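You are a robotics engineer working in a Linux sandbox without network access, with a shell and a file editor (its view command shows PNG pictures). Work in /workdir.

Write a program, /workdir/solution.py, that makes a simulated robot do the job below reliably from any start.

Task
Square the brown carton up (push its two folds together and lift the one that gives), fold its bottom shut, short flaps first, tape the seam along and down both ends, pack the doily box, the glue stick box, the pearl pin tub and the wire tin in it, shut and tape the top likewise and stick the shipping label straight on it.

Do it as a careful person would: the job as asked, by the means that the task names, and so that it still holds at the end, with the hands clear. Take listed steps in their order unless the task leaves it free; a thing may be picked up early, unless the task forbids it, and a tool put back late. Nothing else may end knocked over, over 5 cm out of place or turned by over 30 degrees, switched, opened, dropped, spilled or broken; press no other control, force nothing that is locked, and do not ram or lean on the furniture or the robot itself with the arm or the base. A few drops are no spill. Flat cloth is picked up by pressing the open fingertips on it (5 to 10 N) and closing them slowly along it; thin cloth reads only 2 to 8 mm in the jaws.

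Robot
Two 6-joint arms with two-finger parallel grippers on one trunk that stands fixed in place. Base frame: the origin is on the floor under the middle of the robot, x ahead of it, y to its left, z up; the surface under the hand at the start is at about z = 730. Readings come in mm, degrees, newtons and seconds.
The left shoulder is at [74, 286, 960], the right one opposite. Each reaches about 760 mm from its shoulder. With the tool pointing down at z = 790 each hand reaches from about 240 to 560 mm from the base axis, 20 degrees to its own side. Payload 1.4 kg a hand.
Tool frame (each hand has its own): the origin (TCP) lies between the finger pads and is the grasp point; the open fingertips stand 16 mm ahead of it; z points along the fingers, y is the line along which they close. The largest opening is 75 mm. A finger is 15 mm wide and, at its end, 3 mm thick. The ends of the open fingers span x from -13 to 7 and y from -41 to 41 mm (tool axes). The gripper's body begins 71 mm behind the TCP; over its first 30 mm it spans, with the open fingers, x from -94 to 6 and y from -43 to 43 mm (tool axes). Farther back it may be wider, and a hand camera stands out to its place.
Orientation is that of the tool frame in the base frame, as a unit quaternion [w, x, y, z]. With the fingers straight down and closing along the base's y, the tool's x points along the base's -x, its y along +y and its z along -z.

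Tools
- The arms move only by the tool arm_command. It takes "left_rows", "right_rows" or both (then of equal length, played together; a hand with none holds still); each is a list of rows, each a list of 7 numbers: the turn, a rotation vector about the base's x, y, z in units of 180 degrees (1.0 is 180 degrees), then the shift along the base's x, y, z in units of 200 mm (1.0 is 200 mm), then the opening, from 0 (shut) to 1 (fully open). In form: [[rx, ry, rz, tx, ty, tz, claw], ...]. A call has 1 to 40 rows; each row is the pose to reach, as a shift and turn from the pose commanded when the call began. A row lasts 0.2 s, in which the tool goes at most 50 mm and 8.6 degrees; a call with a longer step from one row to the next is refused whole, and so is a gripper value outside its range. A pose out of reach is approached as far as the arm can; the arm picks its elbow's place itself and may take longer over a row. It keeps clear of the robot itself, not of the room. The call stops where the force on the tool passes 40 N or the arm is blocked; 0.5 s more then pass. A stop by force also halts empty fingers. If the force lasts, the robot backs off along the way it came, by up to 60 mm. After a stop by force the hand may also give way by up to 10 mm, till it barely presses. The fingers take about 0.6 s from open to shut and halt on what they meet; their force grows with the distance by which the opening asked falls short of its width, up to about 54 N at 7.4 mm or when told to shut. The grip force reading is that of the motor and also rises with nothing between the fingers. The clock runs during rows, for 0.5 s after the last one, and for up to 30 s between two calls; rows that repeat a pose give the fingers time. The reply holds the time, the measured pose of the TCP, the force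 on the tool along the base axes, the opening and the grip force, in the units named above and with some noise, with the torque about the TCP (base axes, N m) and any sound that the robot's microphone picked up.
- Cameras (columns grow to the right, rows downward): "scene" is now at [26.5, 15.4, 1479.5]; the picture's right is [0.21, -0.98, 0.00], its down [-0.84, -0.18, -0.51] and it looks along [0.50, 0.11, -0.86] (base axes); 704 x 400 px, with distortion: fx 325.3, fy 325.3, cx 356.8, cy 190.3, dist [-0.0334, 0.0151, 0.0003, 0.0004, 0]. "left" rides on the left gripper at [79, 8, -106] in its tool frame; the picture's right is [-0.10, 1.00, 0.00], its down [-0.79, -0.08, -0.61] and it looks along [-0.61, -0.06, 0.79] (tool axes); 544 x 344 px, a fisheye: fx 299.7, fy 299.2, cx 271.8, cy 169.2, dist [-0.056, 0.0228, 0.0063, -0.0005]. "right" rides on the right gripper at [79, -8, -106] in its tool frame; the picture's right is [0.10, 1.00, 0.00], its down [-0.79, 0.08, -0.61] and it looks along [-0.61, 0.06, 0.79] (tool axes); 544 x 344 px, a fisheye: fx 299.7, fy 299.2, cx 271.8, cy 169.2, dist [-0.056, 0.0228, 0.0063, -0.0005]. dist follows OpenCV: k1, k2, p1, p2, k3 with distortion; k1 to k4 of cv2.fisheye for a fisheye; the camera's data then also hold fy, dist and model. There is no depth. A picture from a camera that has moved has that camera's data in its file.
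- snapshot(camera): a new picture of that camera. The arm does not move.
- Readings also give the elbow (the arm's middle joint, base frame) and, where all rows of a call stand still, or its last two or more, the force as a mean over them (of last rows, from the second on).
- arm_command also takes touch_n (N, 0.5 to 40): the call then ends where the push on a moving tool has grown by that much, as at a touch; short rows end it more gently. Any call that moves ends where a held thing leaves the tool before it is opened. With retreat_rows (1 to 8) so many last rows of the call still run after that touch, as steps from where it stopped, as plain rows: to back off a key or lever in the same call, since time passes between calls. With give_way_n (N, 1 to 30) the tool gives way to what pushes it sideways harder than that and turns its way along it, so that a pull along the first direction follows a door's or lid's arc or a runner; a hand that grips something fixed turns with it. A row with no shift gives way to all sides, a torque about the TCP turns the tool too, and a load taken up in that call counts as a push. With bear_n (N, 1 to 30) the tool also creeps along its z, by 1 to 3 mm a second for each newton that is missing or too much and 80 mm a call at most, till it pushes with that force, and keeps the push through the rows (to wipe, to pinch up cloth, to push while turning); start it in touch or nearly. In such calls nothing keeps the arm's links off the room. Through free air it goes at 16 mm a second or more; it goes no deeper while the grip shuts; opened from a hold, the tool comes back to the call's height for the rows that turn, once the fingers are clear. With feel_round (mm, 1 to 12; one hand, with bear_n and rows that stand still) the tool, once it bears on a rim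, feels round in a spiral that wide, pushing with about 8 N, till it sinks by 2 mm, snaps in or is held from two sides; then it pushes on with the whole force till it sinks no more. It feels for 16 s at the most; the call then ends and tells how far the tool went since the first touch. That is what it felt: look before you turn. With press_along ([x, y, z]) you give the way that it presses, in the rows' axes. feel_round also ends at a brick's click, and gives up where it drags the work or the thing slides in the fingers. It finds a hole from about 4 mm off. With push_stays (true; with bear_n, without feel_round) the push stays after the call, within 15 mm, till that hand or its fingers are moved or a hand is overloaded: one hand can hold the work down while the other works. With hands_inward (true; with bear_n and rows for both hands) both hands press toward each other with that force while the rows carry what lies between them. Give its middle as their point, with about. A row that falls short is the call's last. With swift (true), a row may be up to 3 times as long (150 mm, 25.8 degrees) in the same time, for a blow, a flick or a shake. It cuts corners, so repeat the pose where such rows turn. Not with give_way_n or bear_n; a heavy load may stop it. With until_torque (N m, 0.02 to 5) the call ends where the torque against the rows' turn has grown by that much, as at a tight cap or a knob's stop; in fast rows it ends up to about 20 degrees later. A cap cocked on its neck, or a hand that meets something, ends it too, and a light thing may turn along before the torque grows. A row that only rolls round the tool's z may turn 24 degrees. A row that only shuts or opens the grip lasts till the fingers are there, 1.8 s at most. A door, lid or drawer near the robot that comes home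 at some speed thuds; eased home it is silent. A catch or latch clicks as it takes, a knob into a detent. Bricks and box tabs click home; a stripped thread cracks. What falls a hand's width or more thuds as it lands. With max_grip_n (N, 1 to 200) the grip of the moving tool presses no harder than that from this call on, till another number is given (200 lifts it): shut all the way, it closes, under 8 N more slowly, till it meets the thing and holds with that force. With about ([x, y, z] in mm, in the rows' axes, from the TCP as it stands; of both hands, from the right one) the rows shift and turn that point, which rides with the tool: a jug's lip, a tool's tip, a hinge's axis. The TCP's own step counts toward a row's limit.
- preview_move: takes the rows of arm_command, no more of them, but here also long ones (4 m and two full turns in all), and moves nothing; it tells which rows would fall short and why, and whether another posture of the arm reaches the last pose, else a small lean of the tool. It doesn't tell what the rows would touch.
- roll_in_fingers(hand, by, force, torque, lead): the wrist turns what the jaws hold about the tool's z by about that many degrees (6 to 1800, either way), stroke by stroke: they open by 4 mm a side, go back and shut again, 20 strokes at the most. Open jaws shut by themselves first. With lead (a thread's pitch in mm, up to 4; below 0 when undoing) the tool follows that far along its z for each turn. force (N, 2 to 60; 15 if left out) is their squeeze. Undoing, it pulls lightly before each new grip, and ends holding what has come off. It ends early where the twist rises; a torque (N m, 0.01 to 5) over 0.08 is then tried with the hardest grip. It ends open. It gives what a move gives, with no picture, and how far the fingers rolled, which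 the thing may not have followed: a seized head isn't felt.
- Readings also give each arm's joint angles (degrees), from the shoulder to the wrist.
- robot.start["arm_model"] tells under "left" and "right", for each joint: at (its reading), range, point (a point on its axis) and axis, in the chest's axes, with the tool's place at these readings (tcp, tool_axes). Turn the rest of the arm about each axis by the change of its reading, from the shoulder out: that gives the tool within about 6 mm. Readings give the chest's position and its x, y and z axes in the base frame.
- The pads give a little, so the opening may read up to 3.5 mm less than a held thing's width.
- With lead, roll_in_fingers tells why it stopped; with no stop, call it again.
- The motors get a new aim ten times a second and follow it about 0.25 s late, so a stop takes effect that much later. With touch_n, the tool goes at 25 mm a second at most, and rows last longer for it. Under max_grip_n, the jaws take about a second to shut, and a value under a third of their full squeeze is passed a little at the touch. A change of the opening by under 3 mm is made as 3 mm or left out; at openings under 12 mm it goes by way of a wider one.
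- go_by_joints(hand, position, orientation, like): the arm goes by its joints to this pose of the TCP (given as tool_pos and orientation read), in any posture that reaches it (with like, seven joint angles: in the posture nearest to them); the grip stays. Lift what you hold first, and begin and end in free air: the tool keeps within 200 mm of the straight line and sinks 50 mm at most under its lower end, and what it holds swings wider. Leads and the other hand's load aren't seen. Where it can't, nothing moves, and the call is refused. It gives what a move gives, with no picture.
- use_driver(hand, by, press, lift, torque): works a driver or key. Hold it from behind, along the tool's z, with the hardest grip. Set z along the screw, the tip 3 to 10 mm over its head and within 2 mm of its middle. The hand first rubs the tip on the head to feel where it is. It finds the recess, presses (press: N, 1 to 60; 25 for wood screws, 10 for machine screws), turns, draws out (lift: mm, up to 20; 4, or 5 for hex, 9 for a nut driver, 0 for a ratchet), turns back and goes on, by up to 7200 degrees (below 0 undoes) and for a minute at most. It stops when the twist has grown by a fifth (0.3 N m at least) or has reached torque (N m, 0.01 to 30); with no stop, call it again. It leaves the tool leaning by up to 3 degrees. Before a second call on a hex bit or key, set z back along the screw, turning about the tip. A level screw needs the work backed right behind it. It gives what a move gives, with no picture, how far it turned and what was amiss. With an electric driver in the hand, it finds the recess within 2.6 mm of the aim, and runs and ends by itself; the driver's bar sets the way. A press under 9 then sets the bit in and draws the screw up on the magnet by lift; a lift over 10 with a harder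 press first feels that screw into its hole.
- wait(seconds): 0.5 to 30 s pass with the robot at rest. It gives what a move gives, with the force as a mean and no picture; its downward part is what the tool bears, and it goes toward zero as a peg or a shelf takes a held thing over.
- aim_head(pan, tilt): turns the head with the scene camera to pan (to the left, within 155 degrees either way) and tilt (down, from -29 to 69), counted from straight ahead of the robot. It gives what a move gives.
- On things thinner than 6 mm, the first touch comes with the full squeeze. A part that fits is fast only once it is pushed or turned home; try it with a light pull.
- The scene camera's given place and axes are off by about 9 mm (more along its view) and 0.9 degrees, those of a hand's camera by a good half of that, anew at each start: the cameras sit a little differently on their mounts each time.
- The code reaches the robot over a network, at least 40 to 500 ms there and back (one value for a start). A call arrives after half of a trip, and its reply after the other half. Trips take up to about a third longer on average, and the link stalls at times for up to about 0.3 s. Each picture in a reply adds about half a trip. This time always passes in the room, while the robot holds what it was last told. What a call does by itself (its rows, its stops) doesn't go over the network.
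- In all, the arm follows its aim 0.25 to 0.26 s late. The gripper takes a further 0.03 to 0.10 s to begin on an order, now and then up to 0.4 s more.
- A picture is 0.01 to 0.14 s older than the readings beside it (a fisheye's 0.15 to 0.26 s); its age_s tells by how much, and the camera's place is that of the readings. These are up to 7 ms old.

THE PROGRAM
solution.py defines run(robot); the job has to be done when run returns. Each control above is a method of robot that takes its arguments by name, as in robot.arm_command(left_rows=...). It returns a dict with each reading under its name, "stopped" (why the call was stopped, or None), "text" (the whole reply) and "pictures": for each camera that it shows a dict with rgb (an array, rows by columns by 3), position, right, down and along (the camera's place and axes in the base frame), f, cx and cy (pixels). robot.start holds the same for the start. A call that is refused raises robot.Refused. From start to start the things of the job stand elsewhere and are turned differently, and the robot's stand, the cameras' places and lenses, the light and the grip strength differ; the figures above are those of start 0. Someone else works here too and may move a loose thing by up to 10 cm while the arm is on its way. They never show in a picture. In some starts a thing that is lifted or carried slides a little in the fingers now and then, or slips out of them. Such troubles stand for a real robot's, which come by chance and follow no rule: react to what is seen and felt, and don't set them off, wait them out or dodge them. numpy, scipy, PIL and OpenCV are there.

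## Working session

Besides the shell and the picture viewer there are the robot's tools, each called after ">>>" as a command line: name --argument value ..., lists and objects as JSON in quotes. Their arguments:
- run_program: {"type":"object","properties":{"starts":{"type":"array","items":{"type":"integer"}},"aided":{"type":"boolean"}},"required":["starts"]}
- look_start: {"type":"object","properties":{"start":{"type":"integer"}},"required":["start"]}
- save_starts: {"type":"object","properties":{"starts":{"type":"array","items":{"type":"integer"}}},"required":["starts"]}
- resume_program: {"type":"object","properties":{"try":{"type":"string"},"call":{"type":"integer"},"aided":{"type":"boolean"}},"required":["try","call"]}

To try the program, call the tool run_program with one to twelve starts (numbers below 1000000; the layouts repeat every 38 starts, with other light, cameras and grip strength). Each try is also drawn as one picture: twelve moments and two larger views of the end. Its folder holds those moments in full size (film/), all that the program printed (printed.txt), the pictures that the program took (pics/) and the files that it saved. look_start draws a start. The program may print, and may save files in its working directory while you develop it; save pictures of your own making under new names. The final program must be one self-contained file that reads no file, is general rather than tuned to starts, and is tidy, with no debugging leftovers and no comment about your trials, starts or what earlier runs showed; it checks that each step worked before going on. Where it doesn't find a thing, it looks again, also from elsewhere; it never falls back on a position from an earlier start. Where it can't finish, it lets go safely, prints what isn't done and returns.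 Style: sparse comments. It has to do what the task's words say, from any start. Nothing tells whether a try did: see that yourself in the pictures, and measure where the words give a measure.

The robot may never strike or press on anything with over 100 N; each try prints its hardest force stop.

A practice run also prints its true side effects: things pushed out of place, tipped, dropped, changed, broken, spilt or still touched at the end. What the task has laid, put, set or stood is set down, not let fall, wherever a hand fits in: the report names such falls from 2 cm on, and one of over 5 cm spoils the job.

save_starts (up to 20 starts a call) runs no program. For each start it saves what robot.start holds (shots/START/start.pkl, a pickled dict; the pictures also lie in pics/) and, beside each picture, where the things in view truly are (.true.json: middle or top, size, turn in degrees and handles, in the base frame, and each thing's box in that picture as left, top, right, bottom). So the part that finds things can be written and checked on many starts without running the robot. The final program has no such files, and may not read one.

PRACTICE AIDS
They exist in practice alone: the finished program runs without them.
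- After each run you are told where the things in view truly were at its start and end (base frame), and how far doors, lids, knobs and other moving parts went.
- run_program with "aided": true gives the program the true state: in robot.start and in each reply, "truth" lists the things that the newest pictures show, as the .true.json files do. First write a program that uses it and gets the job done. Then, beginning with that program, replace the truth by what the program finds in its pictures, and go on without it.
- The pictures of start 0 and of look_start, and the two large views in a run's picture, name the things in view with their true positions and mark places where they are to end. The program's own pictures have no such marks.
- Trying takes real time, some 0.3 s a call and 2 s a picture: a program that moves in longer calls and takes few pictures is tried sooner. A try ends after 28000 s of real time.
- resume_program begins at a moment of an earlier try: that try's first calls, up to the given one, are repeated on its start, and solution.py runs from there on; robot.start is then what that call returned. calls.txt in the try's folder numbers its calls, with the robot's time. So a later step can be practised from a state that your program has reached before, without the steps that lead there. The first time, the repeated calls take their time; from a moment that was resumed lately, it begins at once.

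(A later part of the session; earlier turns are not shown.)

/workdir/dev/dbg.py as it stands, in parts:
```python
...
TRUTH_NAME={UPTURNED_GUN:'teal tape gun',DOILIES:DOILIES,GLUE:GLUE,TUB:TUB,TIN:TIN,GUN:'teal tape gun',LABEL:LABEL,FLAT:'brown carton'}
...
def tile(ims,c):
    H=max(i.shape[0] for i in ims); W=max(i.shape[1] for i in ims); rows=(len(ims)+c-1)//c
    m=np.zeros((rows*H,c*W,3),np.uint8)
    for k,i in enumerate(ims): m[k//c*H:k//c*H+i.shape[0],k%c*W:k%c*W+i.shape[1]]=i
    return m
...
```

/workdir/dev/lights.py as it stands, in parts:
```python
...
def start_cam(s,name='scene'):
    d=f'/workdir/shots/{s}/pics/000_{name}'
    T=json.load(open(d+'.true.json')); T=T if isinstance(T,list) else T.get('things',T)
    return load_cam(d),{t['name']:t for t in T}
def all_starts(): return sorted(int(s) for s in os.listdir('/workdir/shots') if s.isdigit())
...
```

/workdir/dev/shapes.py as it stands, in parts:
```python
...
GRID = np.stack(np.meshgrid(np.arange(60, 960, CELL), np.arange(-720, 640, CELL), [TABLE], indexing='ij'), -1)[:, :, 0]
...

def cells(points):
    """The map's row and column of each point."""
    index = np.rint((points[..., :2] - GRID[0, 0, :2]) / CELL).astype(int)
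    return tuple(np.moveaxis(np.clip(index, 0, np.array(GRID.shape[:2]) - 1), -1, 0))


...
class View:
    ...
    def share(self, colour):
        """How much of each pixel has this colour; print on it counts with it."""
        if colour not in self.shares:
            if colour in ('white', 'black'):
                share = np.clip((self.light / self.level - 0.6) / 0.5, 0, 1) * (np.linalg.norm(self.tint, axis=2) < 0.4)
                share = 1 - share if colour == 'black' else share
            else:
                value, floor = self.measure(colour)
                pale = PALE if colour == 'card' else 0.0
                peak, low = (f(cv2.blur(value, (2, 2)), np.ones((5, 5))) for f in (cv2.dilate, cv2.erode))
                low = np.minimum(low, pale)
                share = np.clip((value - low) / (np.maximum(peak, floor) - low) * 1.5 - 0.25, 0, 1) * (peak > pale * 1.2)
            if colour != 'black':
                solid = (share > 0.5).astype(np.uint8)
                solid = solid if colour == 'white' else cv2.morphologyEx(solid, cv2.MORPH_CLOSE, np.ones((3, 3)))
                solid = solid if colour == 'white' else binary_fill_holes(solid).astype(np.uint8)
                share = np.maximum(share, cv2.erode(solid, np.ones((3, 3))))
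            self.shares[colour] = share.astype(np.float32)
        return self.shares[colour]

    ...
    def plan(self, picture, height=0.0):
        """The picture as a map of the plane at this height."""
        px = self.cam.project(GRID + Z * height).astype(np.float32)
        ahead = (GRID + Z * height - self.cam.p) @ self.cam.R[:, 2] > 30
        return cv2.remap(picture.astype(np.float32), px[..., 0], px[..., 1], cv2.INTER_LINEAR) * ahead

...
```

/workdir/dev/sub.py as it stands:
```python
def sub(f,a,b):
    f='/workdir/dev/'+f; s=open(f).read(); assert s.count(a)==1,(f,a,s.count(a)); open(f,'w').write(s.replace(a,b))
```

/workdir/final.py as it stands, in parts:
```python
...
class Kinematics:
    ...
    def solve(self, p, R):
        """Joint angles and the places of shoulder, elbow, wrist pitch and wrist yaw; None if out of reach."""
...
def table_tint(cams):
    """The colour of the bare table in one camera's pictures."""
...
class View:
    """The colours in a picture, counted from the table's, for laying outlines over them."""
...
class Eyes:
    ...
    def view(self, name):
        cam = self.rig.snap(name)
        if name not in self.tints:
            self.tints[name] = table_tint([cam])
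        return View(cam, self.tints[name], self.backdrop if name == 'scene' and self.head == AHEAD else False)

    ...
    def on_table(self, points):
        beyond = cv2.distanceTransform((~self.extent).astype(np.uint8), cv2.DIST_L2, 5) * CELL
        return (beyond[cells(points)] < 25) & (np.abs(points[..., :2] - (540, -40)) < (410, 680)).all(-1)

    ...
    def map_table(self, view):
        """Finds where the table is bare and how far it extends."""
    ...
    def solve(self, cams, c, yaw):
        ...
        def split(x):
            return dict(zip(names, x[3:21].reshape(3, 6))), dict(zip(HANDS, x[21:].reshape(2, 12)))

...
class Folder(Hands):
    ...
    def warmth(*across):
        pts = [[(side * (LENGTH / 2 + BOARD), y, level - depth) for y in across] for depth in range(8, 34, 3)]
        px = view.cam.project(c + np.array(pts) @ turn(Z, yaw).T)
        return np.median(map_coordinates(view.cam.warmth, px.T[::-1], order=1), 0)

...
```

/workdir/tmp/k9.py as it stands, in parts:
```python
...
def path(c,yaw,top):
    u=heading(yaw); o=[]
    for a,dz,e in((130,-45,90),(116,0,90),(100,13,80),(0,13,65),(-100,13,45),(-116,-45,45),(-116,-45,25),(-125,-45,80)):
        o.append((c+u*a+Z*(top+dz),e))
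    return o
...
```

View /workdir/tmp/a.png

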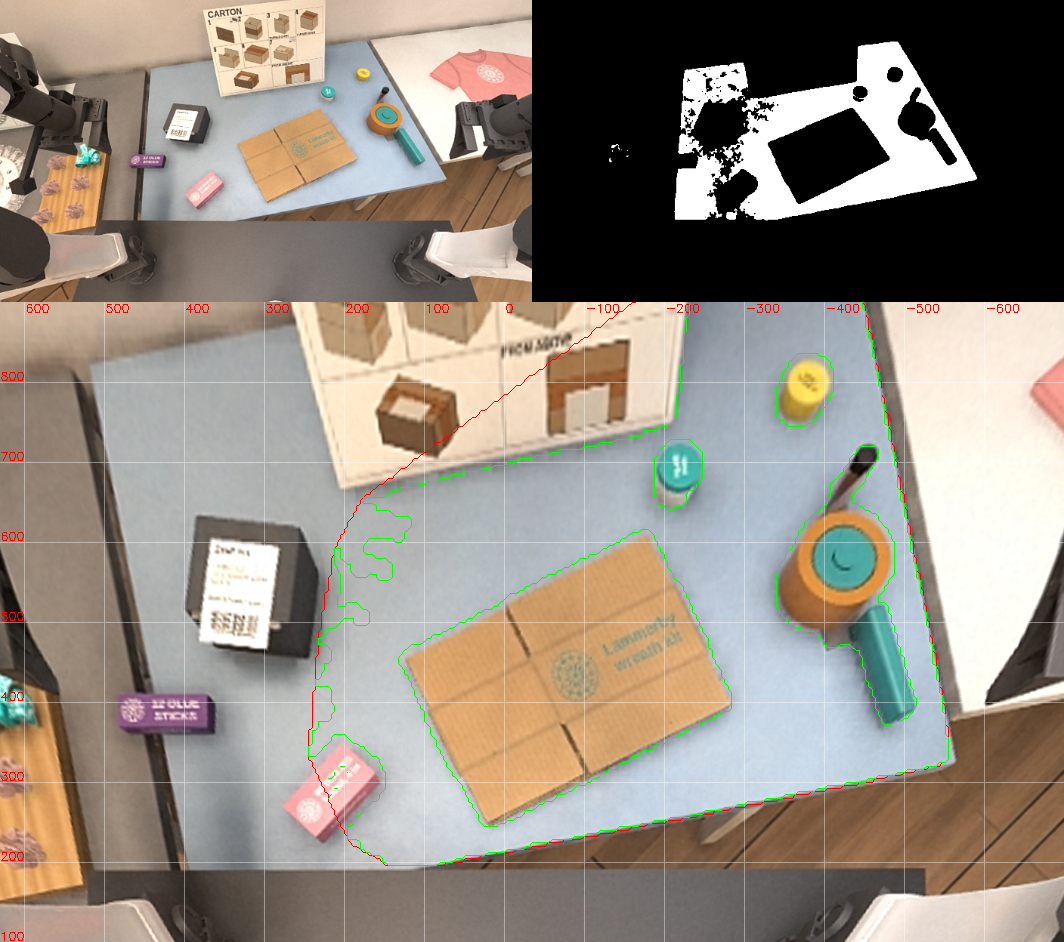

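```bash
cd /workdir/dev; cat > /tmp/t2.py <<'E'
import sys; sys.path.insert(0,'/workdir/dev')
from lights import *
def one(s):
    cam,T=start_cam(s); eyes=Eyes(None); view=View(cam,table_tint([cam])); eyes.map_table(view)
    return s,eyes.extent.sum()*16/1e4,eyes.bare.sum()*16/1e4,[n.split()[0] for n in (GUN,LABEL,*SIZE) if TRUTH_NAME[n] in T and not eyes.on_table(vec(*T[TRUTH_NAME[n]]['centre']))]
if __name__=='__main__':
    from multiprocessing import Pool
    R=Pool(2).map(one,all_starts())
    print(list(start_cam(2)[1]))
    for l in range(38):
        print(l,' '.join(f"{s}:{e:.0f}/{b:.0f}{''.join('!'+x for x in m)}" for s,e,b,m in R if s%38==l))
E
python3 /tmp/t2.py
```

```text
['brown carton', 'doily box', 'brown carton inside', 'glue stick box', 'pearl pin tub', 'wire tin', 'shipping label', 'doily ruffle', 'ribbon bow', 'teal tape gun', 'pick board', 'brown carton right bottom flap']
0 0:44/24!shipping 2014:58/31 2052:59/32 2090:61/32
1 1:67/39 2015:67/43 2053:61/32 2091:62/33
2 2:66/40 2016:67/39 2054:61/33 2092:66/46
3 3:60/30!glue 2017:50/26 2055:47/20 2093:55/28
4 4:64/34 2018:55/31 2056:57/27 2094:68/42
5 5:59/30 2019:63/37 2057:62/38 2095:66/38
6 6:55/27 2020:55/27 2058:61/33 2096:54/28
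7 7:60/32 2021:61/31 2059:66/32 2097:62/31
8 8:59/33 2022:59/32 2060:49/31 2098:42/25!shipping!glue
9 9:62/37 2023:53/30 2061:46/24 2099:67/39
10 10:68/33 1036:25/20!shipping!doily!glue 2024:64/35 2062:51/27 2100:61/32
11 11:63/37 2025:64/34 2063:50/27 2101:65/35
12 12:67/35 2026:63/34 2064:66/38 2102:66/36
13 13:64/34 2027:48/29!wire 2065:4/3!shipping!doily!glue!pearl!wire 2103:56/32
14 14:51/27 2028:61/32 2066:61/36 2104:54/29
15 15:60/31 1003:64/36 2029:68/36 2067:56/28 2105:52/25
16 16:60/32 2030:62/34 2068:66/34 2106:53/31
17 17:61/33 2031:63/34 2069:63/36 2107:63/38
18 18:68/35 2032:62/34 2070:72/36 2108:58/31
19 19:62/33 2033:64/38 2071:65/35 2109:64/33
20 20:65/35 2034:64/35 2072:61/32 2110:66/40
21 21:63/33 1047:58/29 2035:64/34 2073:55/28 2111:58/31
22 22:61/33 2036:59/26 2074:62/33 2112:62/37
23 23:54/33 2037:65/39 2075:60/33 2113:64/38
24 24:56/32 2000:64/37 2038:58/30 2076:65/39
25 25:68/44 2001:63/33 2039:69/41 2077:68/42
26 26:58/31 1014:63/33 2002:66/40 2040:60/33 2078:65/34
27 27:42/20!shipping 1091:43/23 2003:44/21!shipping 2041:50/24 2079:49/26
28 28:61/35 2004:38/22!shipping!doily!glue 2042:59/33 2080:65/36
29 29:62/31 2005:58/30 2043:63/31 2081:65/33
30 30:65/40 2006:66/40 2044:50/23!shipping 2082:66/37
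31 31:64/33 2007:49/23 2045:29/13!shipping!glue 2083:61/31
32 32:61/33 1058:63/31 2008:62/35 2046:64/34 2084:61/31
33 33:64/35 2009:63/34 2047:64/37 2085:47/28!shipping
34 34:63/33 2010:41/24!shipping!glue 2048:59/29 2086:59/30
35 35:65/40 2011:64/39 2049:67/40 2087:66/42
36 36:61/36 2012:57/29 2050:62/34 2088:62/33
37 37:64/38 2013:66/40 2051:65/39 2089:67/42
```

```bash
cd /workdir/dev; cat > /tmp/t3.py <<'E'
import sys; sys.path.insert(0,'/workdir/dev')
from lights import *
ims=[]
for s in (0,2098,2004,2045,2010,1036,2065,2027):
    cam,T=start_cam(s); view=View(cam,table_tint([cam]))
    soft=cv2.blur(view.tint,(3,3)); w=soft[...,0]-soft[...,1]
    b=cv2.applyColorMap(np.clip((w+0.04)*255/0.44,0,255).astype(np.uint8),cv2.COLORMAP_TURBO)
    im=np.hstack([cam.rgb[...,::-1],b])[:330].copy(); cv2.putText(im,str(s),(5,20),0,0.7,(0,0,255),2)
    ims.append(cv2.resize(im,None,fx=0.7,fy=0.7,interpolation=cv2.INTER_AREA))
cv2.imwrite('/workdir/tmp/a.png',tile(ims,2))
E
python3 /tmp/t3.py; grep -n "def chroma" -A6 vision.py; grep -n "\.table\b\|\.bare\|\.extent\|on_table\|\.level" *.py | grep -v "^dbg\|^lights\|^glare\|^mask\|^crops"
```

```text
45:def chroma(rgb):
46-    level = np.log(np.asarray(rgb, np.float32) + 6)
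47-    return np.stack([level[..., 0] - level[..., 1], level[..., 2] - level[..., 1]], -1)
48-
49-
50-def hits(solids, origin, rays):
51-    """Distance along each ray to each box (inf for a miss)."""
eyes.py:32:        self.bare = self.extent = np.ones(GRID.shape[:2], bool)
eyes.py:47:    def on_table(self, points):
eyes.py:48:        beyond = cv2.distanceTransform((~self.extent).astype(np.uint8), cv2.DIST_L2, 5) * CELL
eyes.py:56:        bare = cv2.morphologyEx((view.plan(view.table) > 0.5).astype(np.uint8), cv2.MORPH_OPEN, np.ones((3, 3)))
eyes.py:59:        self.bare = np.isin(patch, np.flatnonzero(middle > 150))
eyes.py:60:        hull = cv2.convexHull(cv2.findNonZero(self.bare.astype(np.uint8)))
eyes.py:61:        self.extent = cv2.fillConvexPoly(np.zeros_like(bare), hull, 1) > 0
eyes.py:62:        glare = self.extent & (view.plan(view.light >= 245) > 0.5)
eyes.py:63:        self.bare = cv2.morphologyEx((self.bare | glare).astype(np.uint8), cv2.MORPH_CLOSE, np.ones((3, 3))) > 0
eyes.py:70:        pale = view.plan((view.light > 0.8 * view.level) & ~view.table & (np.linalg.norm(view.tint, axis=2) < 0.36)) > 0.5
eyes.py:71:        pale = cv2.morphologyEx((pale & (room_in(self.extent) > 8)).astype(np.uint8), cv2.MORPH_OPEN, np.ones((3, 3)))
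eyes.py:85:            return self.on_table(points) & np.logical_not(on_gun)
eyes.py:196:        there = right > 0.25 * area and self.on_table(middle)
job.py:88:        inside = room_in(eyes.extent)
main.py:51:            blobs = [at for at, _ in view.blobs('card', middle[2] - TABLE, 1500) if eyes.on_table(at)]
pack.py:133:        room = room_in((eyes.bare | own & eyes.extent) & (gaps(GRID, np.vstack([avoid, eyes.blocks(name)])) > 10))
shapes.py:78:        self.table = (soft[..., 0] - soft[..., 1] < 0.12) & (np.linalg.norm(soft, axis=2) < 0.2) & (self.light > 70)
shapes.py:79:        self.level = float(np.median(self.light[self.table])) if self.table.sum() > 500 else 180.0
shapes.py:80:        self.table &= (self.light > self.level / 2) & (self.light < 249)
shapes.py:81:        self.dark = (self.light < self.level * 0.55) & (np.linalg.norm(soft, axis=2) < 0.36)
shapes.py:89:                share = np.clip((self.light / self.level - 0.6) / 0.5, 0, 1) * (np.linalg.norm(self.tint, axis=2) < 0.4)
shapes.py:110:            glossy = np.minimum(-red - blue, 0.3) * (red < -0.03) * (self.light > 0.6 * self.level)
shapes.py:113:            return np.clip(0.62 - red + blue, 0, 0.3) * ~self.dark * (self.light > 0.8 * self.level), 0.3
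shapes.py:133:            bare = cv2.dilate(self.table.astype(np.uint8), np.ones((5, 5))) > 0
tape.py:56:        inside = room_in(eyes.extent)
```

View /workdir/tmp/a.png

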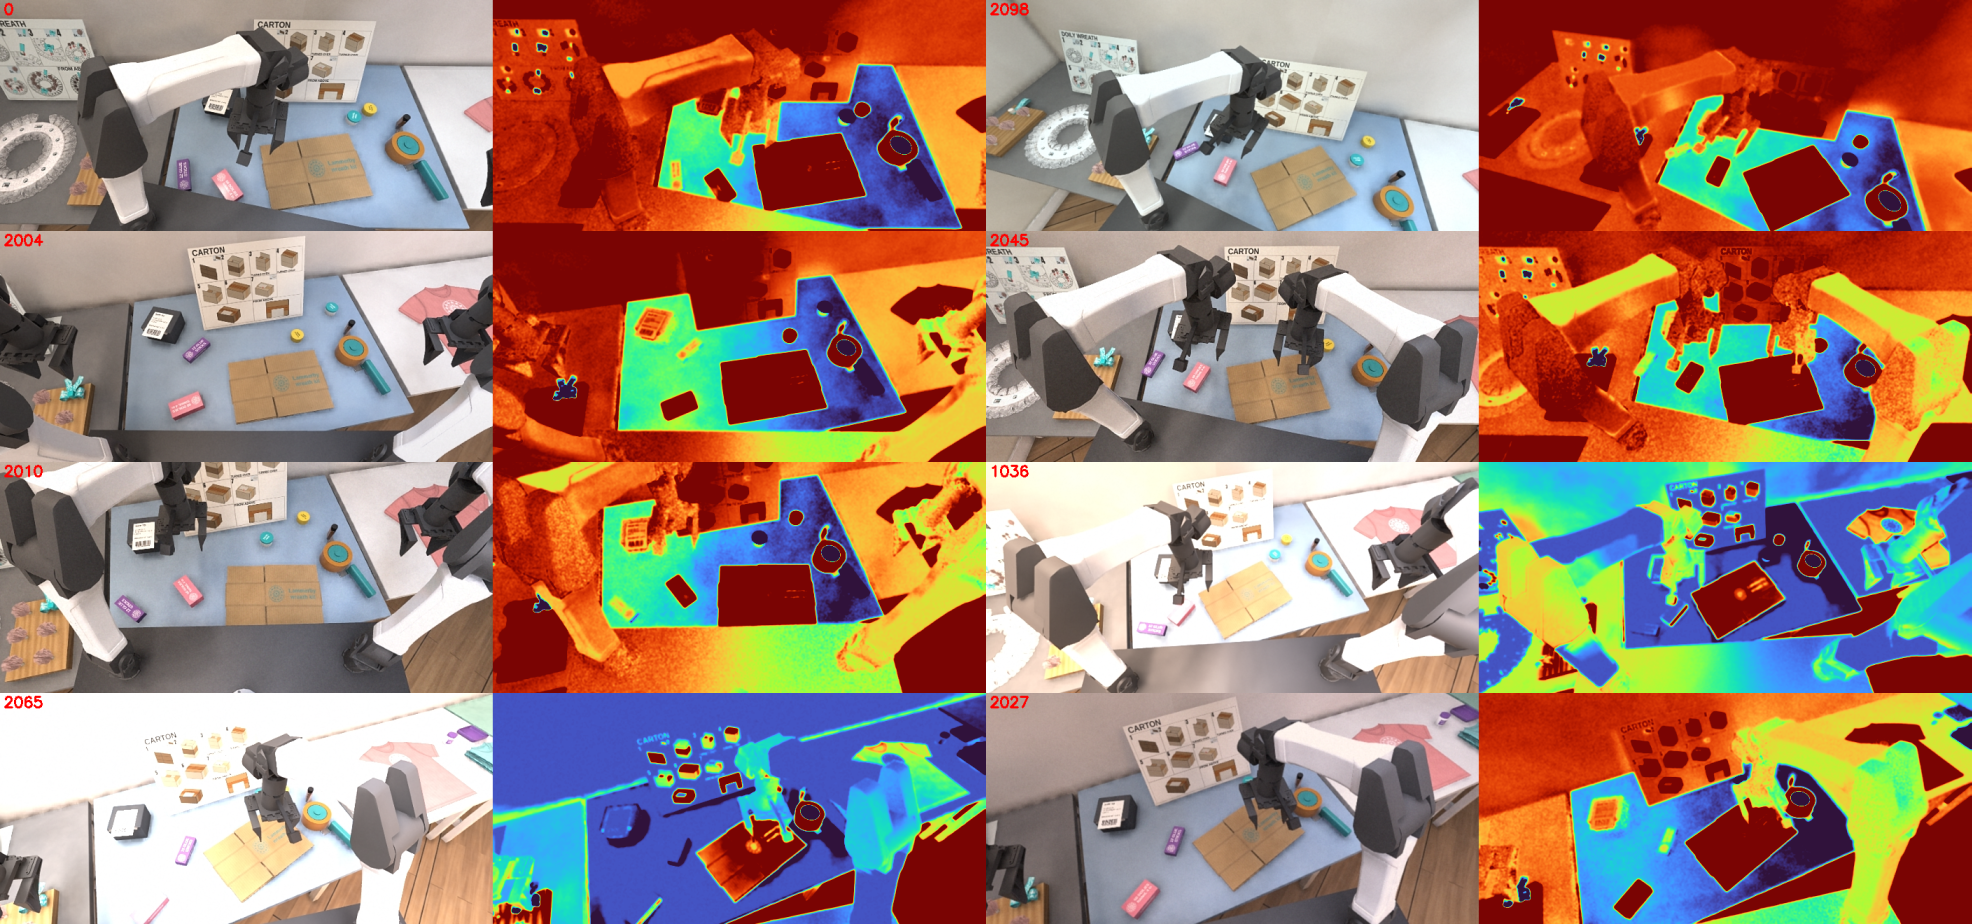

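```bash
cd /workdir/dev; cp -r ../dev ../dev_bak_126; python3 - <<'E'
from sub import sub
sub('shapes.py','''        self.table = (soft[..., 0] - soft[..., 1] < 0.12) & (np.linalg.norm(soft, axis=2) < 0.2) & (self.light > 70)
''','''        self.table = bluish(soft[..., 0] - soft[..., 1], (np.linalg.norm(soft, axis=2) < 0.2) & (self.light > 70))
''')
sub('shapes.py','''def cells(points):''','''def bluish(warmth, plain):
    """The plain pixels that are as cool as the table; the light's colour may drift across the picture."""
    terms = np.stack([np.ones(warmth.shape), *np.meshgrid(*(np.linspace(-1, 1, n) for n in warmth.shape[::-1]))], -1)
    mask = plain & (warmth < 0.12)
    for _ in range(4):
        some = mask[::4, ::4]
        known = terms[::4, ::4][some]
        drift = np.linalg.solve(known.T @ known + 5 * np.eye(3), known.T @ warmth[::4, ::4][some])
        mask = plain & (warmth < np.clip(terms @ drift + 0.075, 0.12, 0.26))
    return mask


def cells(points):''')
sub('shapes.py','''                share = 1 - share if colour == 'black' else share
''','''                share = 1 - share if colour == 'black' else share * ~self.table
''')
E
python3 /tmp/t2.py | tail -38; sed -i "s/b=cv2.applyColorMap.*/b=cv2.cvtColor(view.table.astype(np.uint8)*255,cv2.COLOR_GRAY2BGR)/" /tmp/t3.py; python3 /tmp/t3.py
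```

```text
0 0:57/30 2014:58/31 2052:59/33 2090:61/33
1 1:67/40 2015:82/54 2053:61/32 2091:62/33
2 2:66/40 2016:67/41 2054:61/33 2092:66/46
3 3:76/39 2017:50/26 2055:48/20 2093:55/28
4 4:64/34 2018:55/31 2056:57/27 2094:68/42
5 5:60/31 2019:63/37 2057:62/38 2095:66/38
6 6:55/27 2020:55/27 2058:61/33 2096:54/29
7 7:60/32 2021:61/31 2059:66/32 2097:62/31
8 8:59/33 2022:60/32 2060:49/31 2098:49/30
9 9:62/37 2023:54/30 2061:46/24 2099:68/40
10 10:69/34 1036:25/20!shipping!doily!glue 2024:64/35 2062:58/31 2100:61/32
11 11:63/37 2025:64/34 2063:60/32 2101:65/35
12 12:67/35 2026:63/34 2064:66/39 2102:66/36
13 13:64/35 2027:48/29!wire 2065:4/3!shipping!doily!glue!pearl!wire 2103:56/32
14 14:51/27 2028:78/42 2066:61/36 2104:59/32
15 15:61/33 1003:64/36 2029:69/37 2067:56/28 2105:52/25
16 16:60/32 2030:62/34 2068:67/35 2106:54/31
17 17:61/33 2031:64/34 2069:63/36 2107:63/38
18 18:68/35 2032:62/34 2070:76/40 2108:59/31
19 19:62/33 2033:64/38 2071:66/35 2109:64/33
20 20:65/35 2034:64/35 2072:61/32 2110:66/40
21 21:63/33 1047:59/31 2035:64/34 2073:56/29 2111:58/31
22 22:61/33 2036:59/26 2074:62/33 2112:62/37
23 23:54/32 2037:65/39 2075:60/33 2113:64/39
24 24:64/33 2000:64/37 2038:58/30 2076:65/39
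25 25:68/44 2001:63/33 2039:69/42 2077:68/42
26 26:59/32 1014:63/34 2002:66/40 2040:60/34 2078:65/34
27 27:42/20!shipping 1091:43/23 2003:44/21!shipping 2041:50/24 2079:49/26
28 28:62/36 2004:65/38 2042:59/35 2080:65/36
29 29:62/32 2005:59/30 2043:64/33 2081:66/34
30 30:65/40 2006:66/40 2044:50/23!shipping 2082:66/37
31 31:64/34 2007:50/23 2045:44/20 2083:61/33
32 32:62/33 1058:64/32 2008:62/35 2046:64/34 2084:61/32
33 33:65/36 2009:63/34 2047:64/37 2085:66/35
34 34:63/33 2010:63/35 2048:59/30 2086:59/30
35 35:65/40 2011:64/39 2049:67/40 2087:66/42
36 36:61/36 2012:58/31 2050:62/34 2088:62/33
37 37:64/38 2013:66/40 2051:65/39 2089:67/42
```

View /workdir/tmp/a.png

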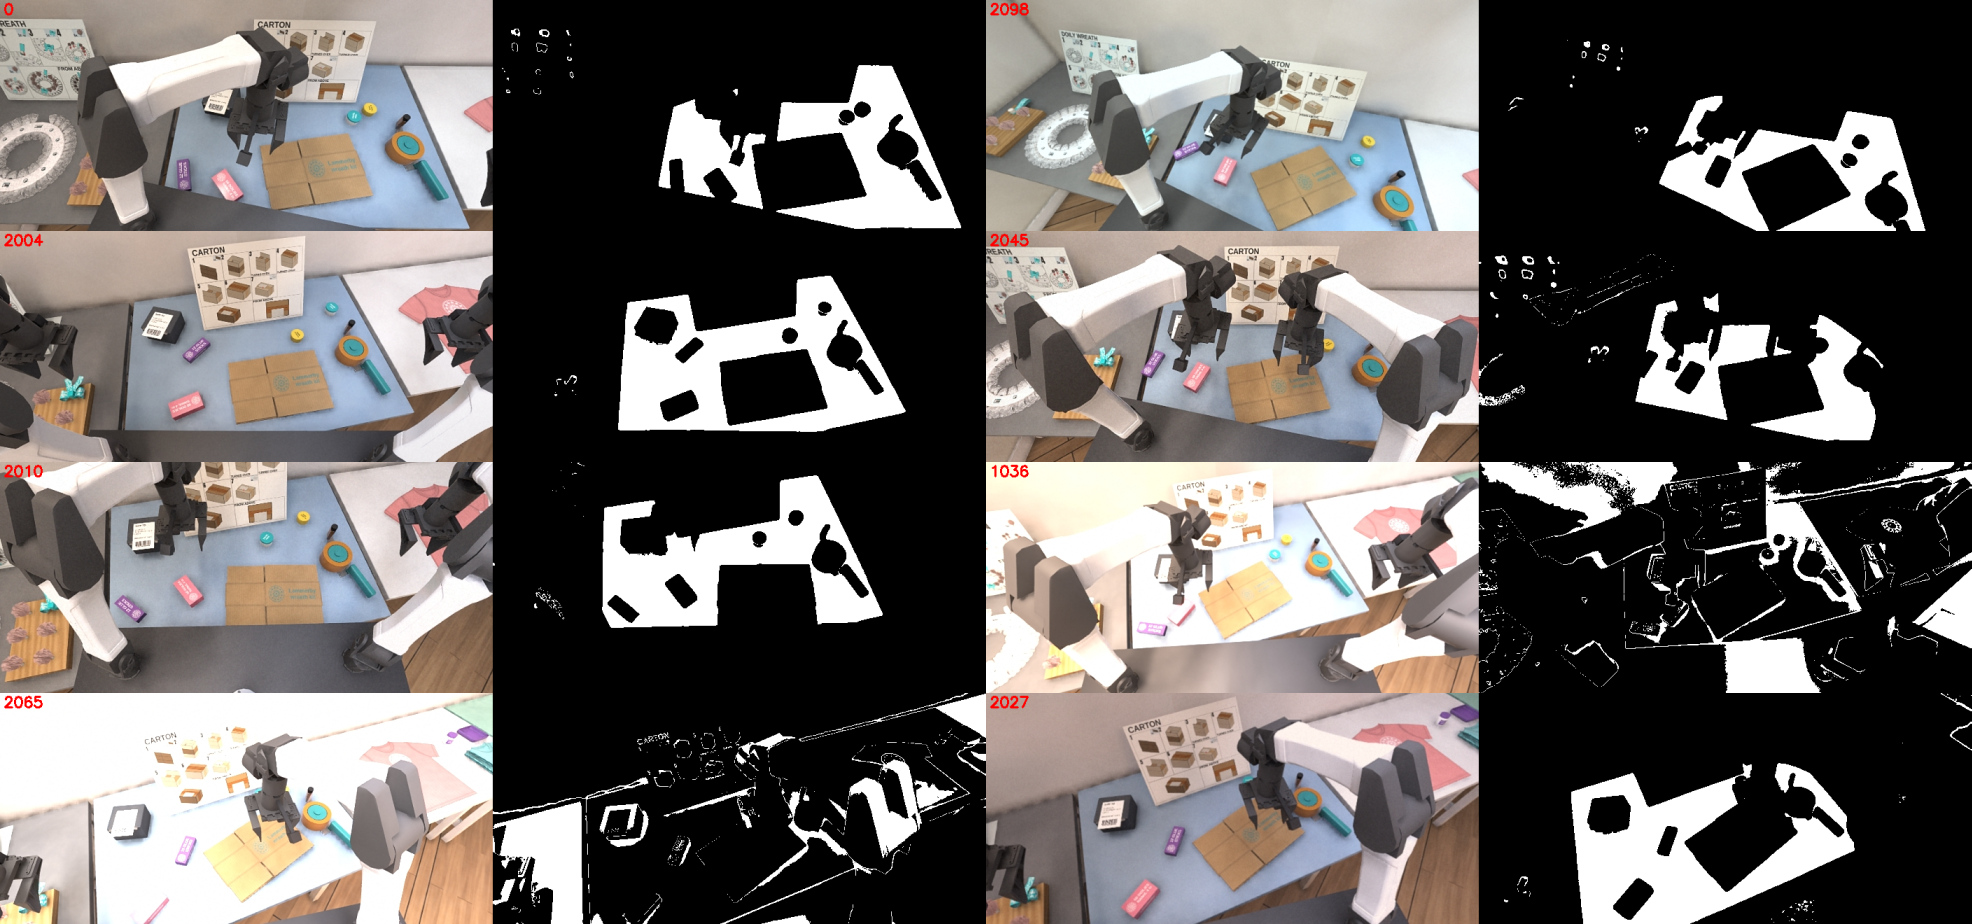

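```bash
cd /workdir/dev; sed -i "s/for s in (.*):/for s in map(int,sys.argv[1:]):/" /tmp/t3.py; python3 /tmp/t3.py 2015 3 2028 2070 27 2044
```

```text
(no output)
```

View /workdir/tmp/a.png

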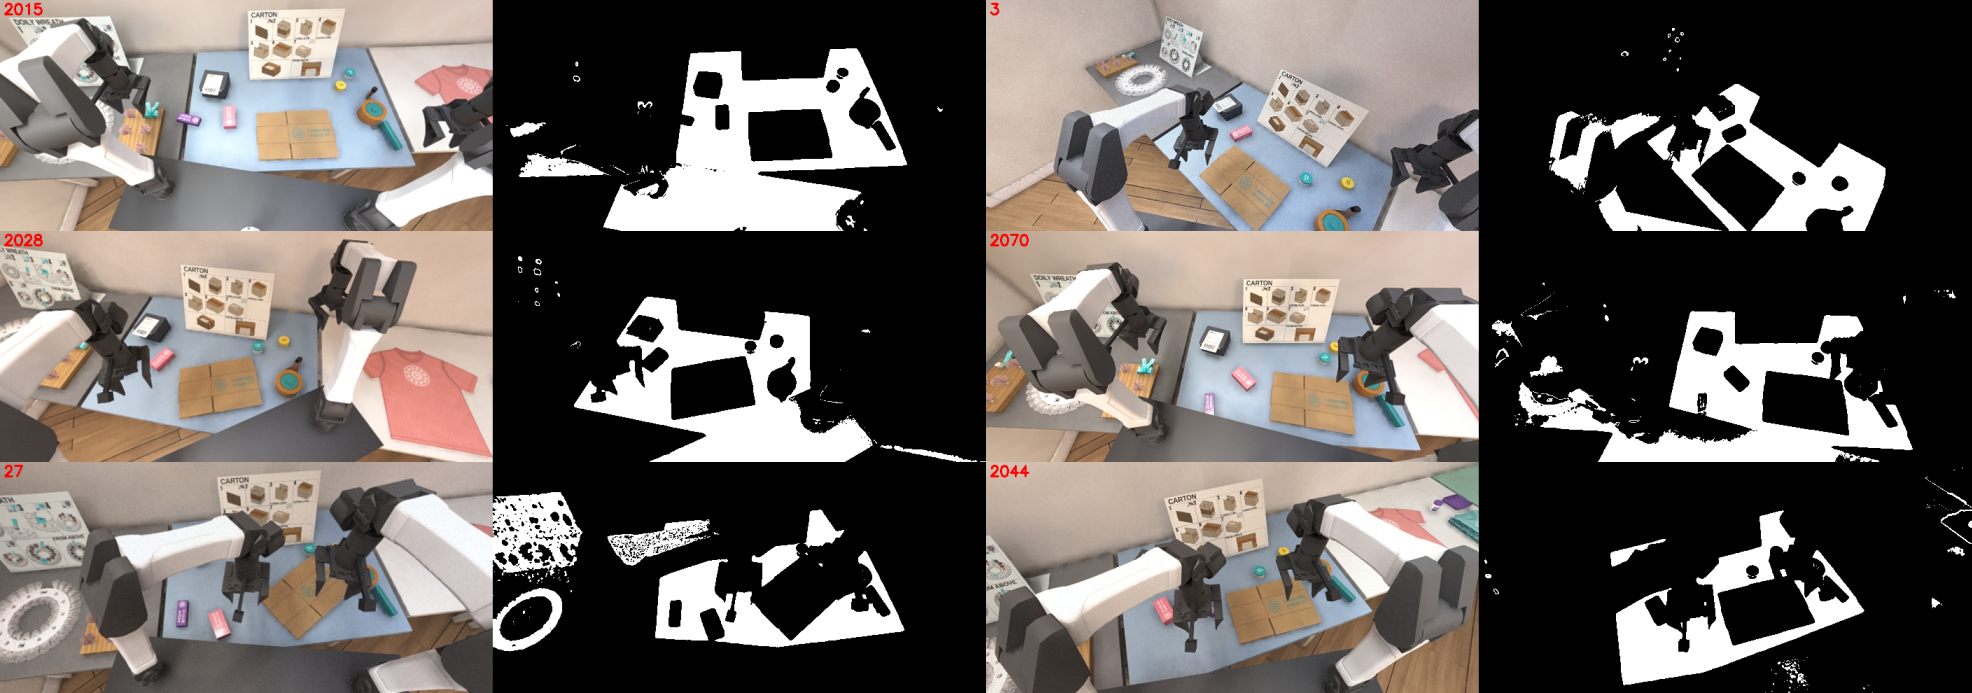

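```bash
cd /workdir/dev; python3 - <<'E'
from sub import sub
sub('shapes.py','''        self.table = bluish(soft[..., 0] - soft[..., 1], (np.linalg.norm(soft, axis=2) < 0.2) & (self.light > 70))
        self.level = float(np.median(self.light[self.table])) if self.table.sum() > 500 else 180.0
        self.table &= (self.light > self.level / 2) & (self.light < 249)
''','''        warmth, plain = soft[..., 0] - soft[..., 1], (np.linalg.norm(soft, axis=2) < 0.2) & (self.light > 70)
        cool = plain & (warmth < 0.12)
        self.level = float(np.median(self.light[cool])) if cool.sum() > 500 else 180.0
        self.table = (cool & (self.light > self.level / 2) | bluish(warmth, plain & (self.light > 0.72 * self.level))) & (self.light < 249)
''')
sub('eyes.py','''        bare = cv2.morphologyEx((view.plan(view.table) > 0.5).astype(np.uint8), cv2.MORPH_OPEN, np.ones((3, 3)))
''','''        bare = (view.plan(view.table) > 0.5) & (GRID[..., 0] > 190)  # nearer, the robot's own plate hides it
        bare = cv2.morphologyEx(bare.astype(np.uint8), cv2.MORPH_OPEN, np.ones((3, 3)))
''')
E
python3 /tmp/t2.py | tail -38 | tr '\n' ';' ; python3 /tmp/t3.py 2015 3 2028 2070 2004 2045
```

```text
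0 0:57/29 2014:57/30 2052:59/32 2090:61/33;1 1:67/40 2015:67/43 2053:61/32 2091:62/33;2 2:65/40 2016:67/40 2054:61/33 2092:66/46;3 3:56/29!glue 2017:50/25 2055:47/20 2093:51/26;4 4:64/34 2018:54/30 2056:57/27 2094:68/42;5 5:60/31 2019:63/36 2057:62/38 2095:65/37;6 6:54/27 2020:55/27 2058:61/33 2096:54/29;7 7:59/32 2021:60/31 2059:66/32 2097:62/30;8 8:59/32 2022:60/32 2060:49/30 2098:49/30!shipping;9 9:62/37 2023:52/29 2061:46/24 2099:68/39;10 10:69/34 1036:25/20!shipping!doily!glue 2024:64/35 2062:58/31 2100:60/32;11 11:63/37 2025:64/34 2063:59/31 2101:65/35;12 12:67/35 2026:63/34 2064:66/38 2102:67/36;13 13:64/35 2027:48/29!wire 2065:4/3!shipping!doily!glue!pearl!wire 2103:56/32;14 14:51/27 2028:61/32 2066:61/36 2104:59/32;15 15:61/32 1003:64/36 2029:68/36 2067:55/27 2105:52/25;16 16:60/32 2030:62/34 2068:67/35 2106:53/31;17 17:61/32 2031:64/34 2069:62/36 2107:63/38;18 18:68/35 2032:62/34 2070:65/34 2108:59/31;19 19:62/33 2033:63/37 2071:66/35 2109:64/33;20 20:64/35 2034:64/35 2072:61/32 2110:66/40;21 21:63/33 1047:59/31 2035:64/34 2073:56/29 2111:57/31;22 22:61/33 2036:59/26 2074:62/33 2112:61/37;23 23:54/32 2037:65/38 2075:60/33 2113:64/38;24 24:64/33 2000:63/37 2038:56/28 2076:64/38;25 25:68/44 2001:63/33 2039:69/42 2077:68/42;26 26:58/31 1014:63/34 2002:65/39 2040:60/33 2078:65/34;27 27:42/20!shipping 1091:43/23 2003:44/21!shipping 2041:50/24 2079:49/26;28 28:62/36 2004:65/37 2042:59/34 2080:65/36;29 29:62/32 2005:58/30 2043:63/31 2081:66/34;30 30:65/40 2006:66/40 2044:50/23!shipping 2082:66/37;31 31:64/34 2007:50/23 2045:43/20 2083:61/32;32 32:61/32 1058:63/31 2008:62/35 2046:64/34 2084:61/32;33 33:64/35 2009:62/33 2047:63/37 2085:65/35;34 34:62/32 2010:63/35 2048:59/30 2086:59/30;35 35:65/40 2011:64/39 2049:67/40 2087:66/42;36 36:60/36 2012:56/30 2050:62/33 2088:62/33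;37 37:63/38 2013:66/40 2051:65/39 2089:67/42;
```

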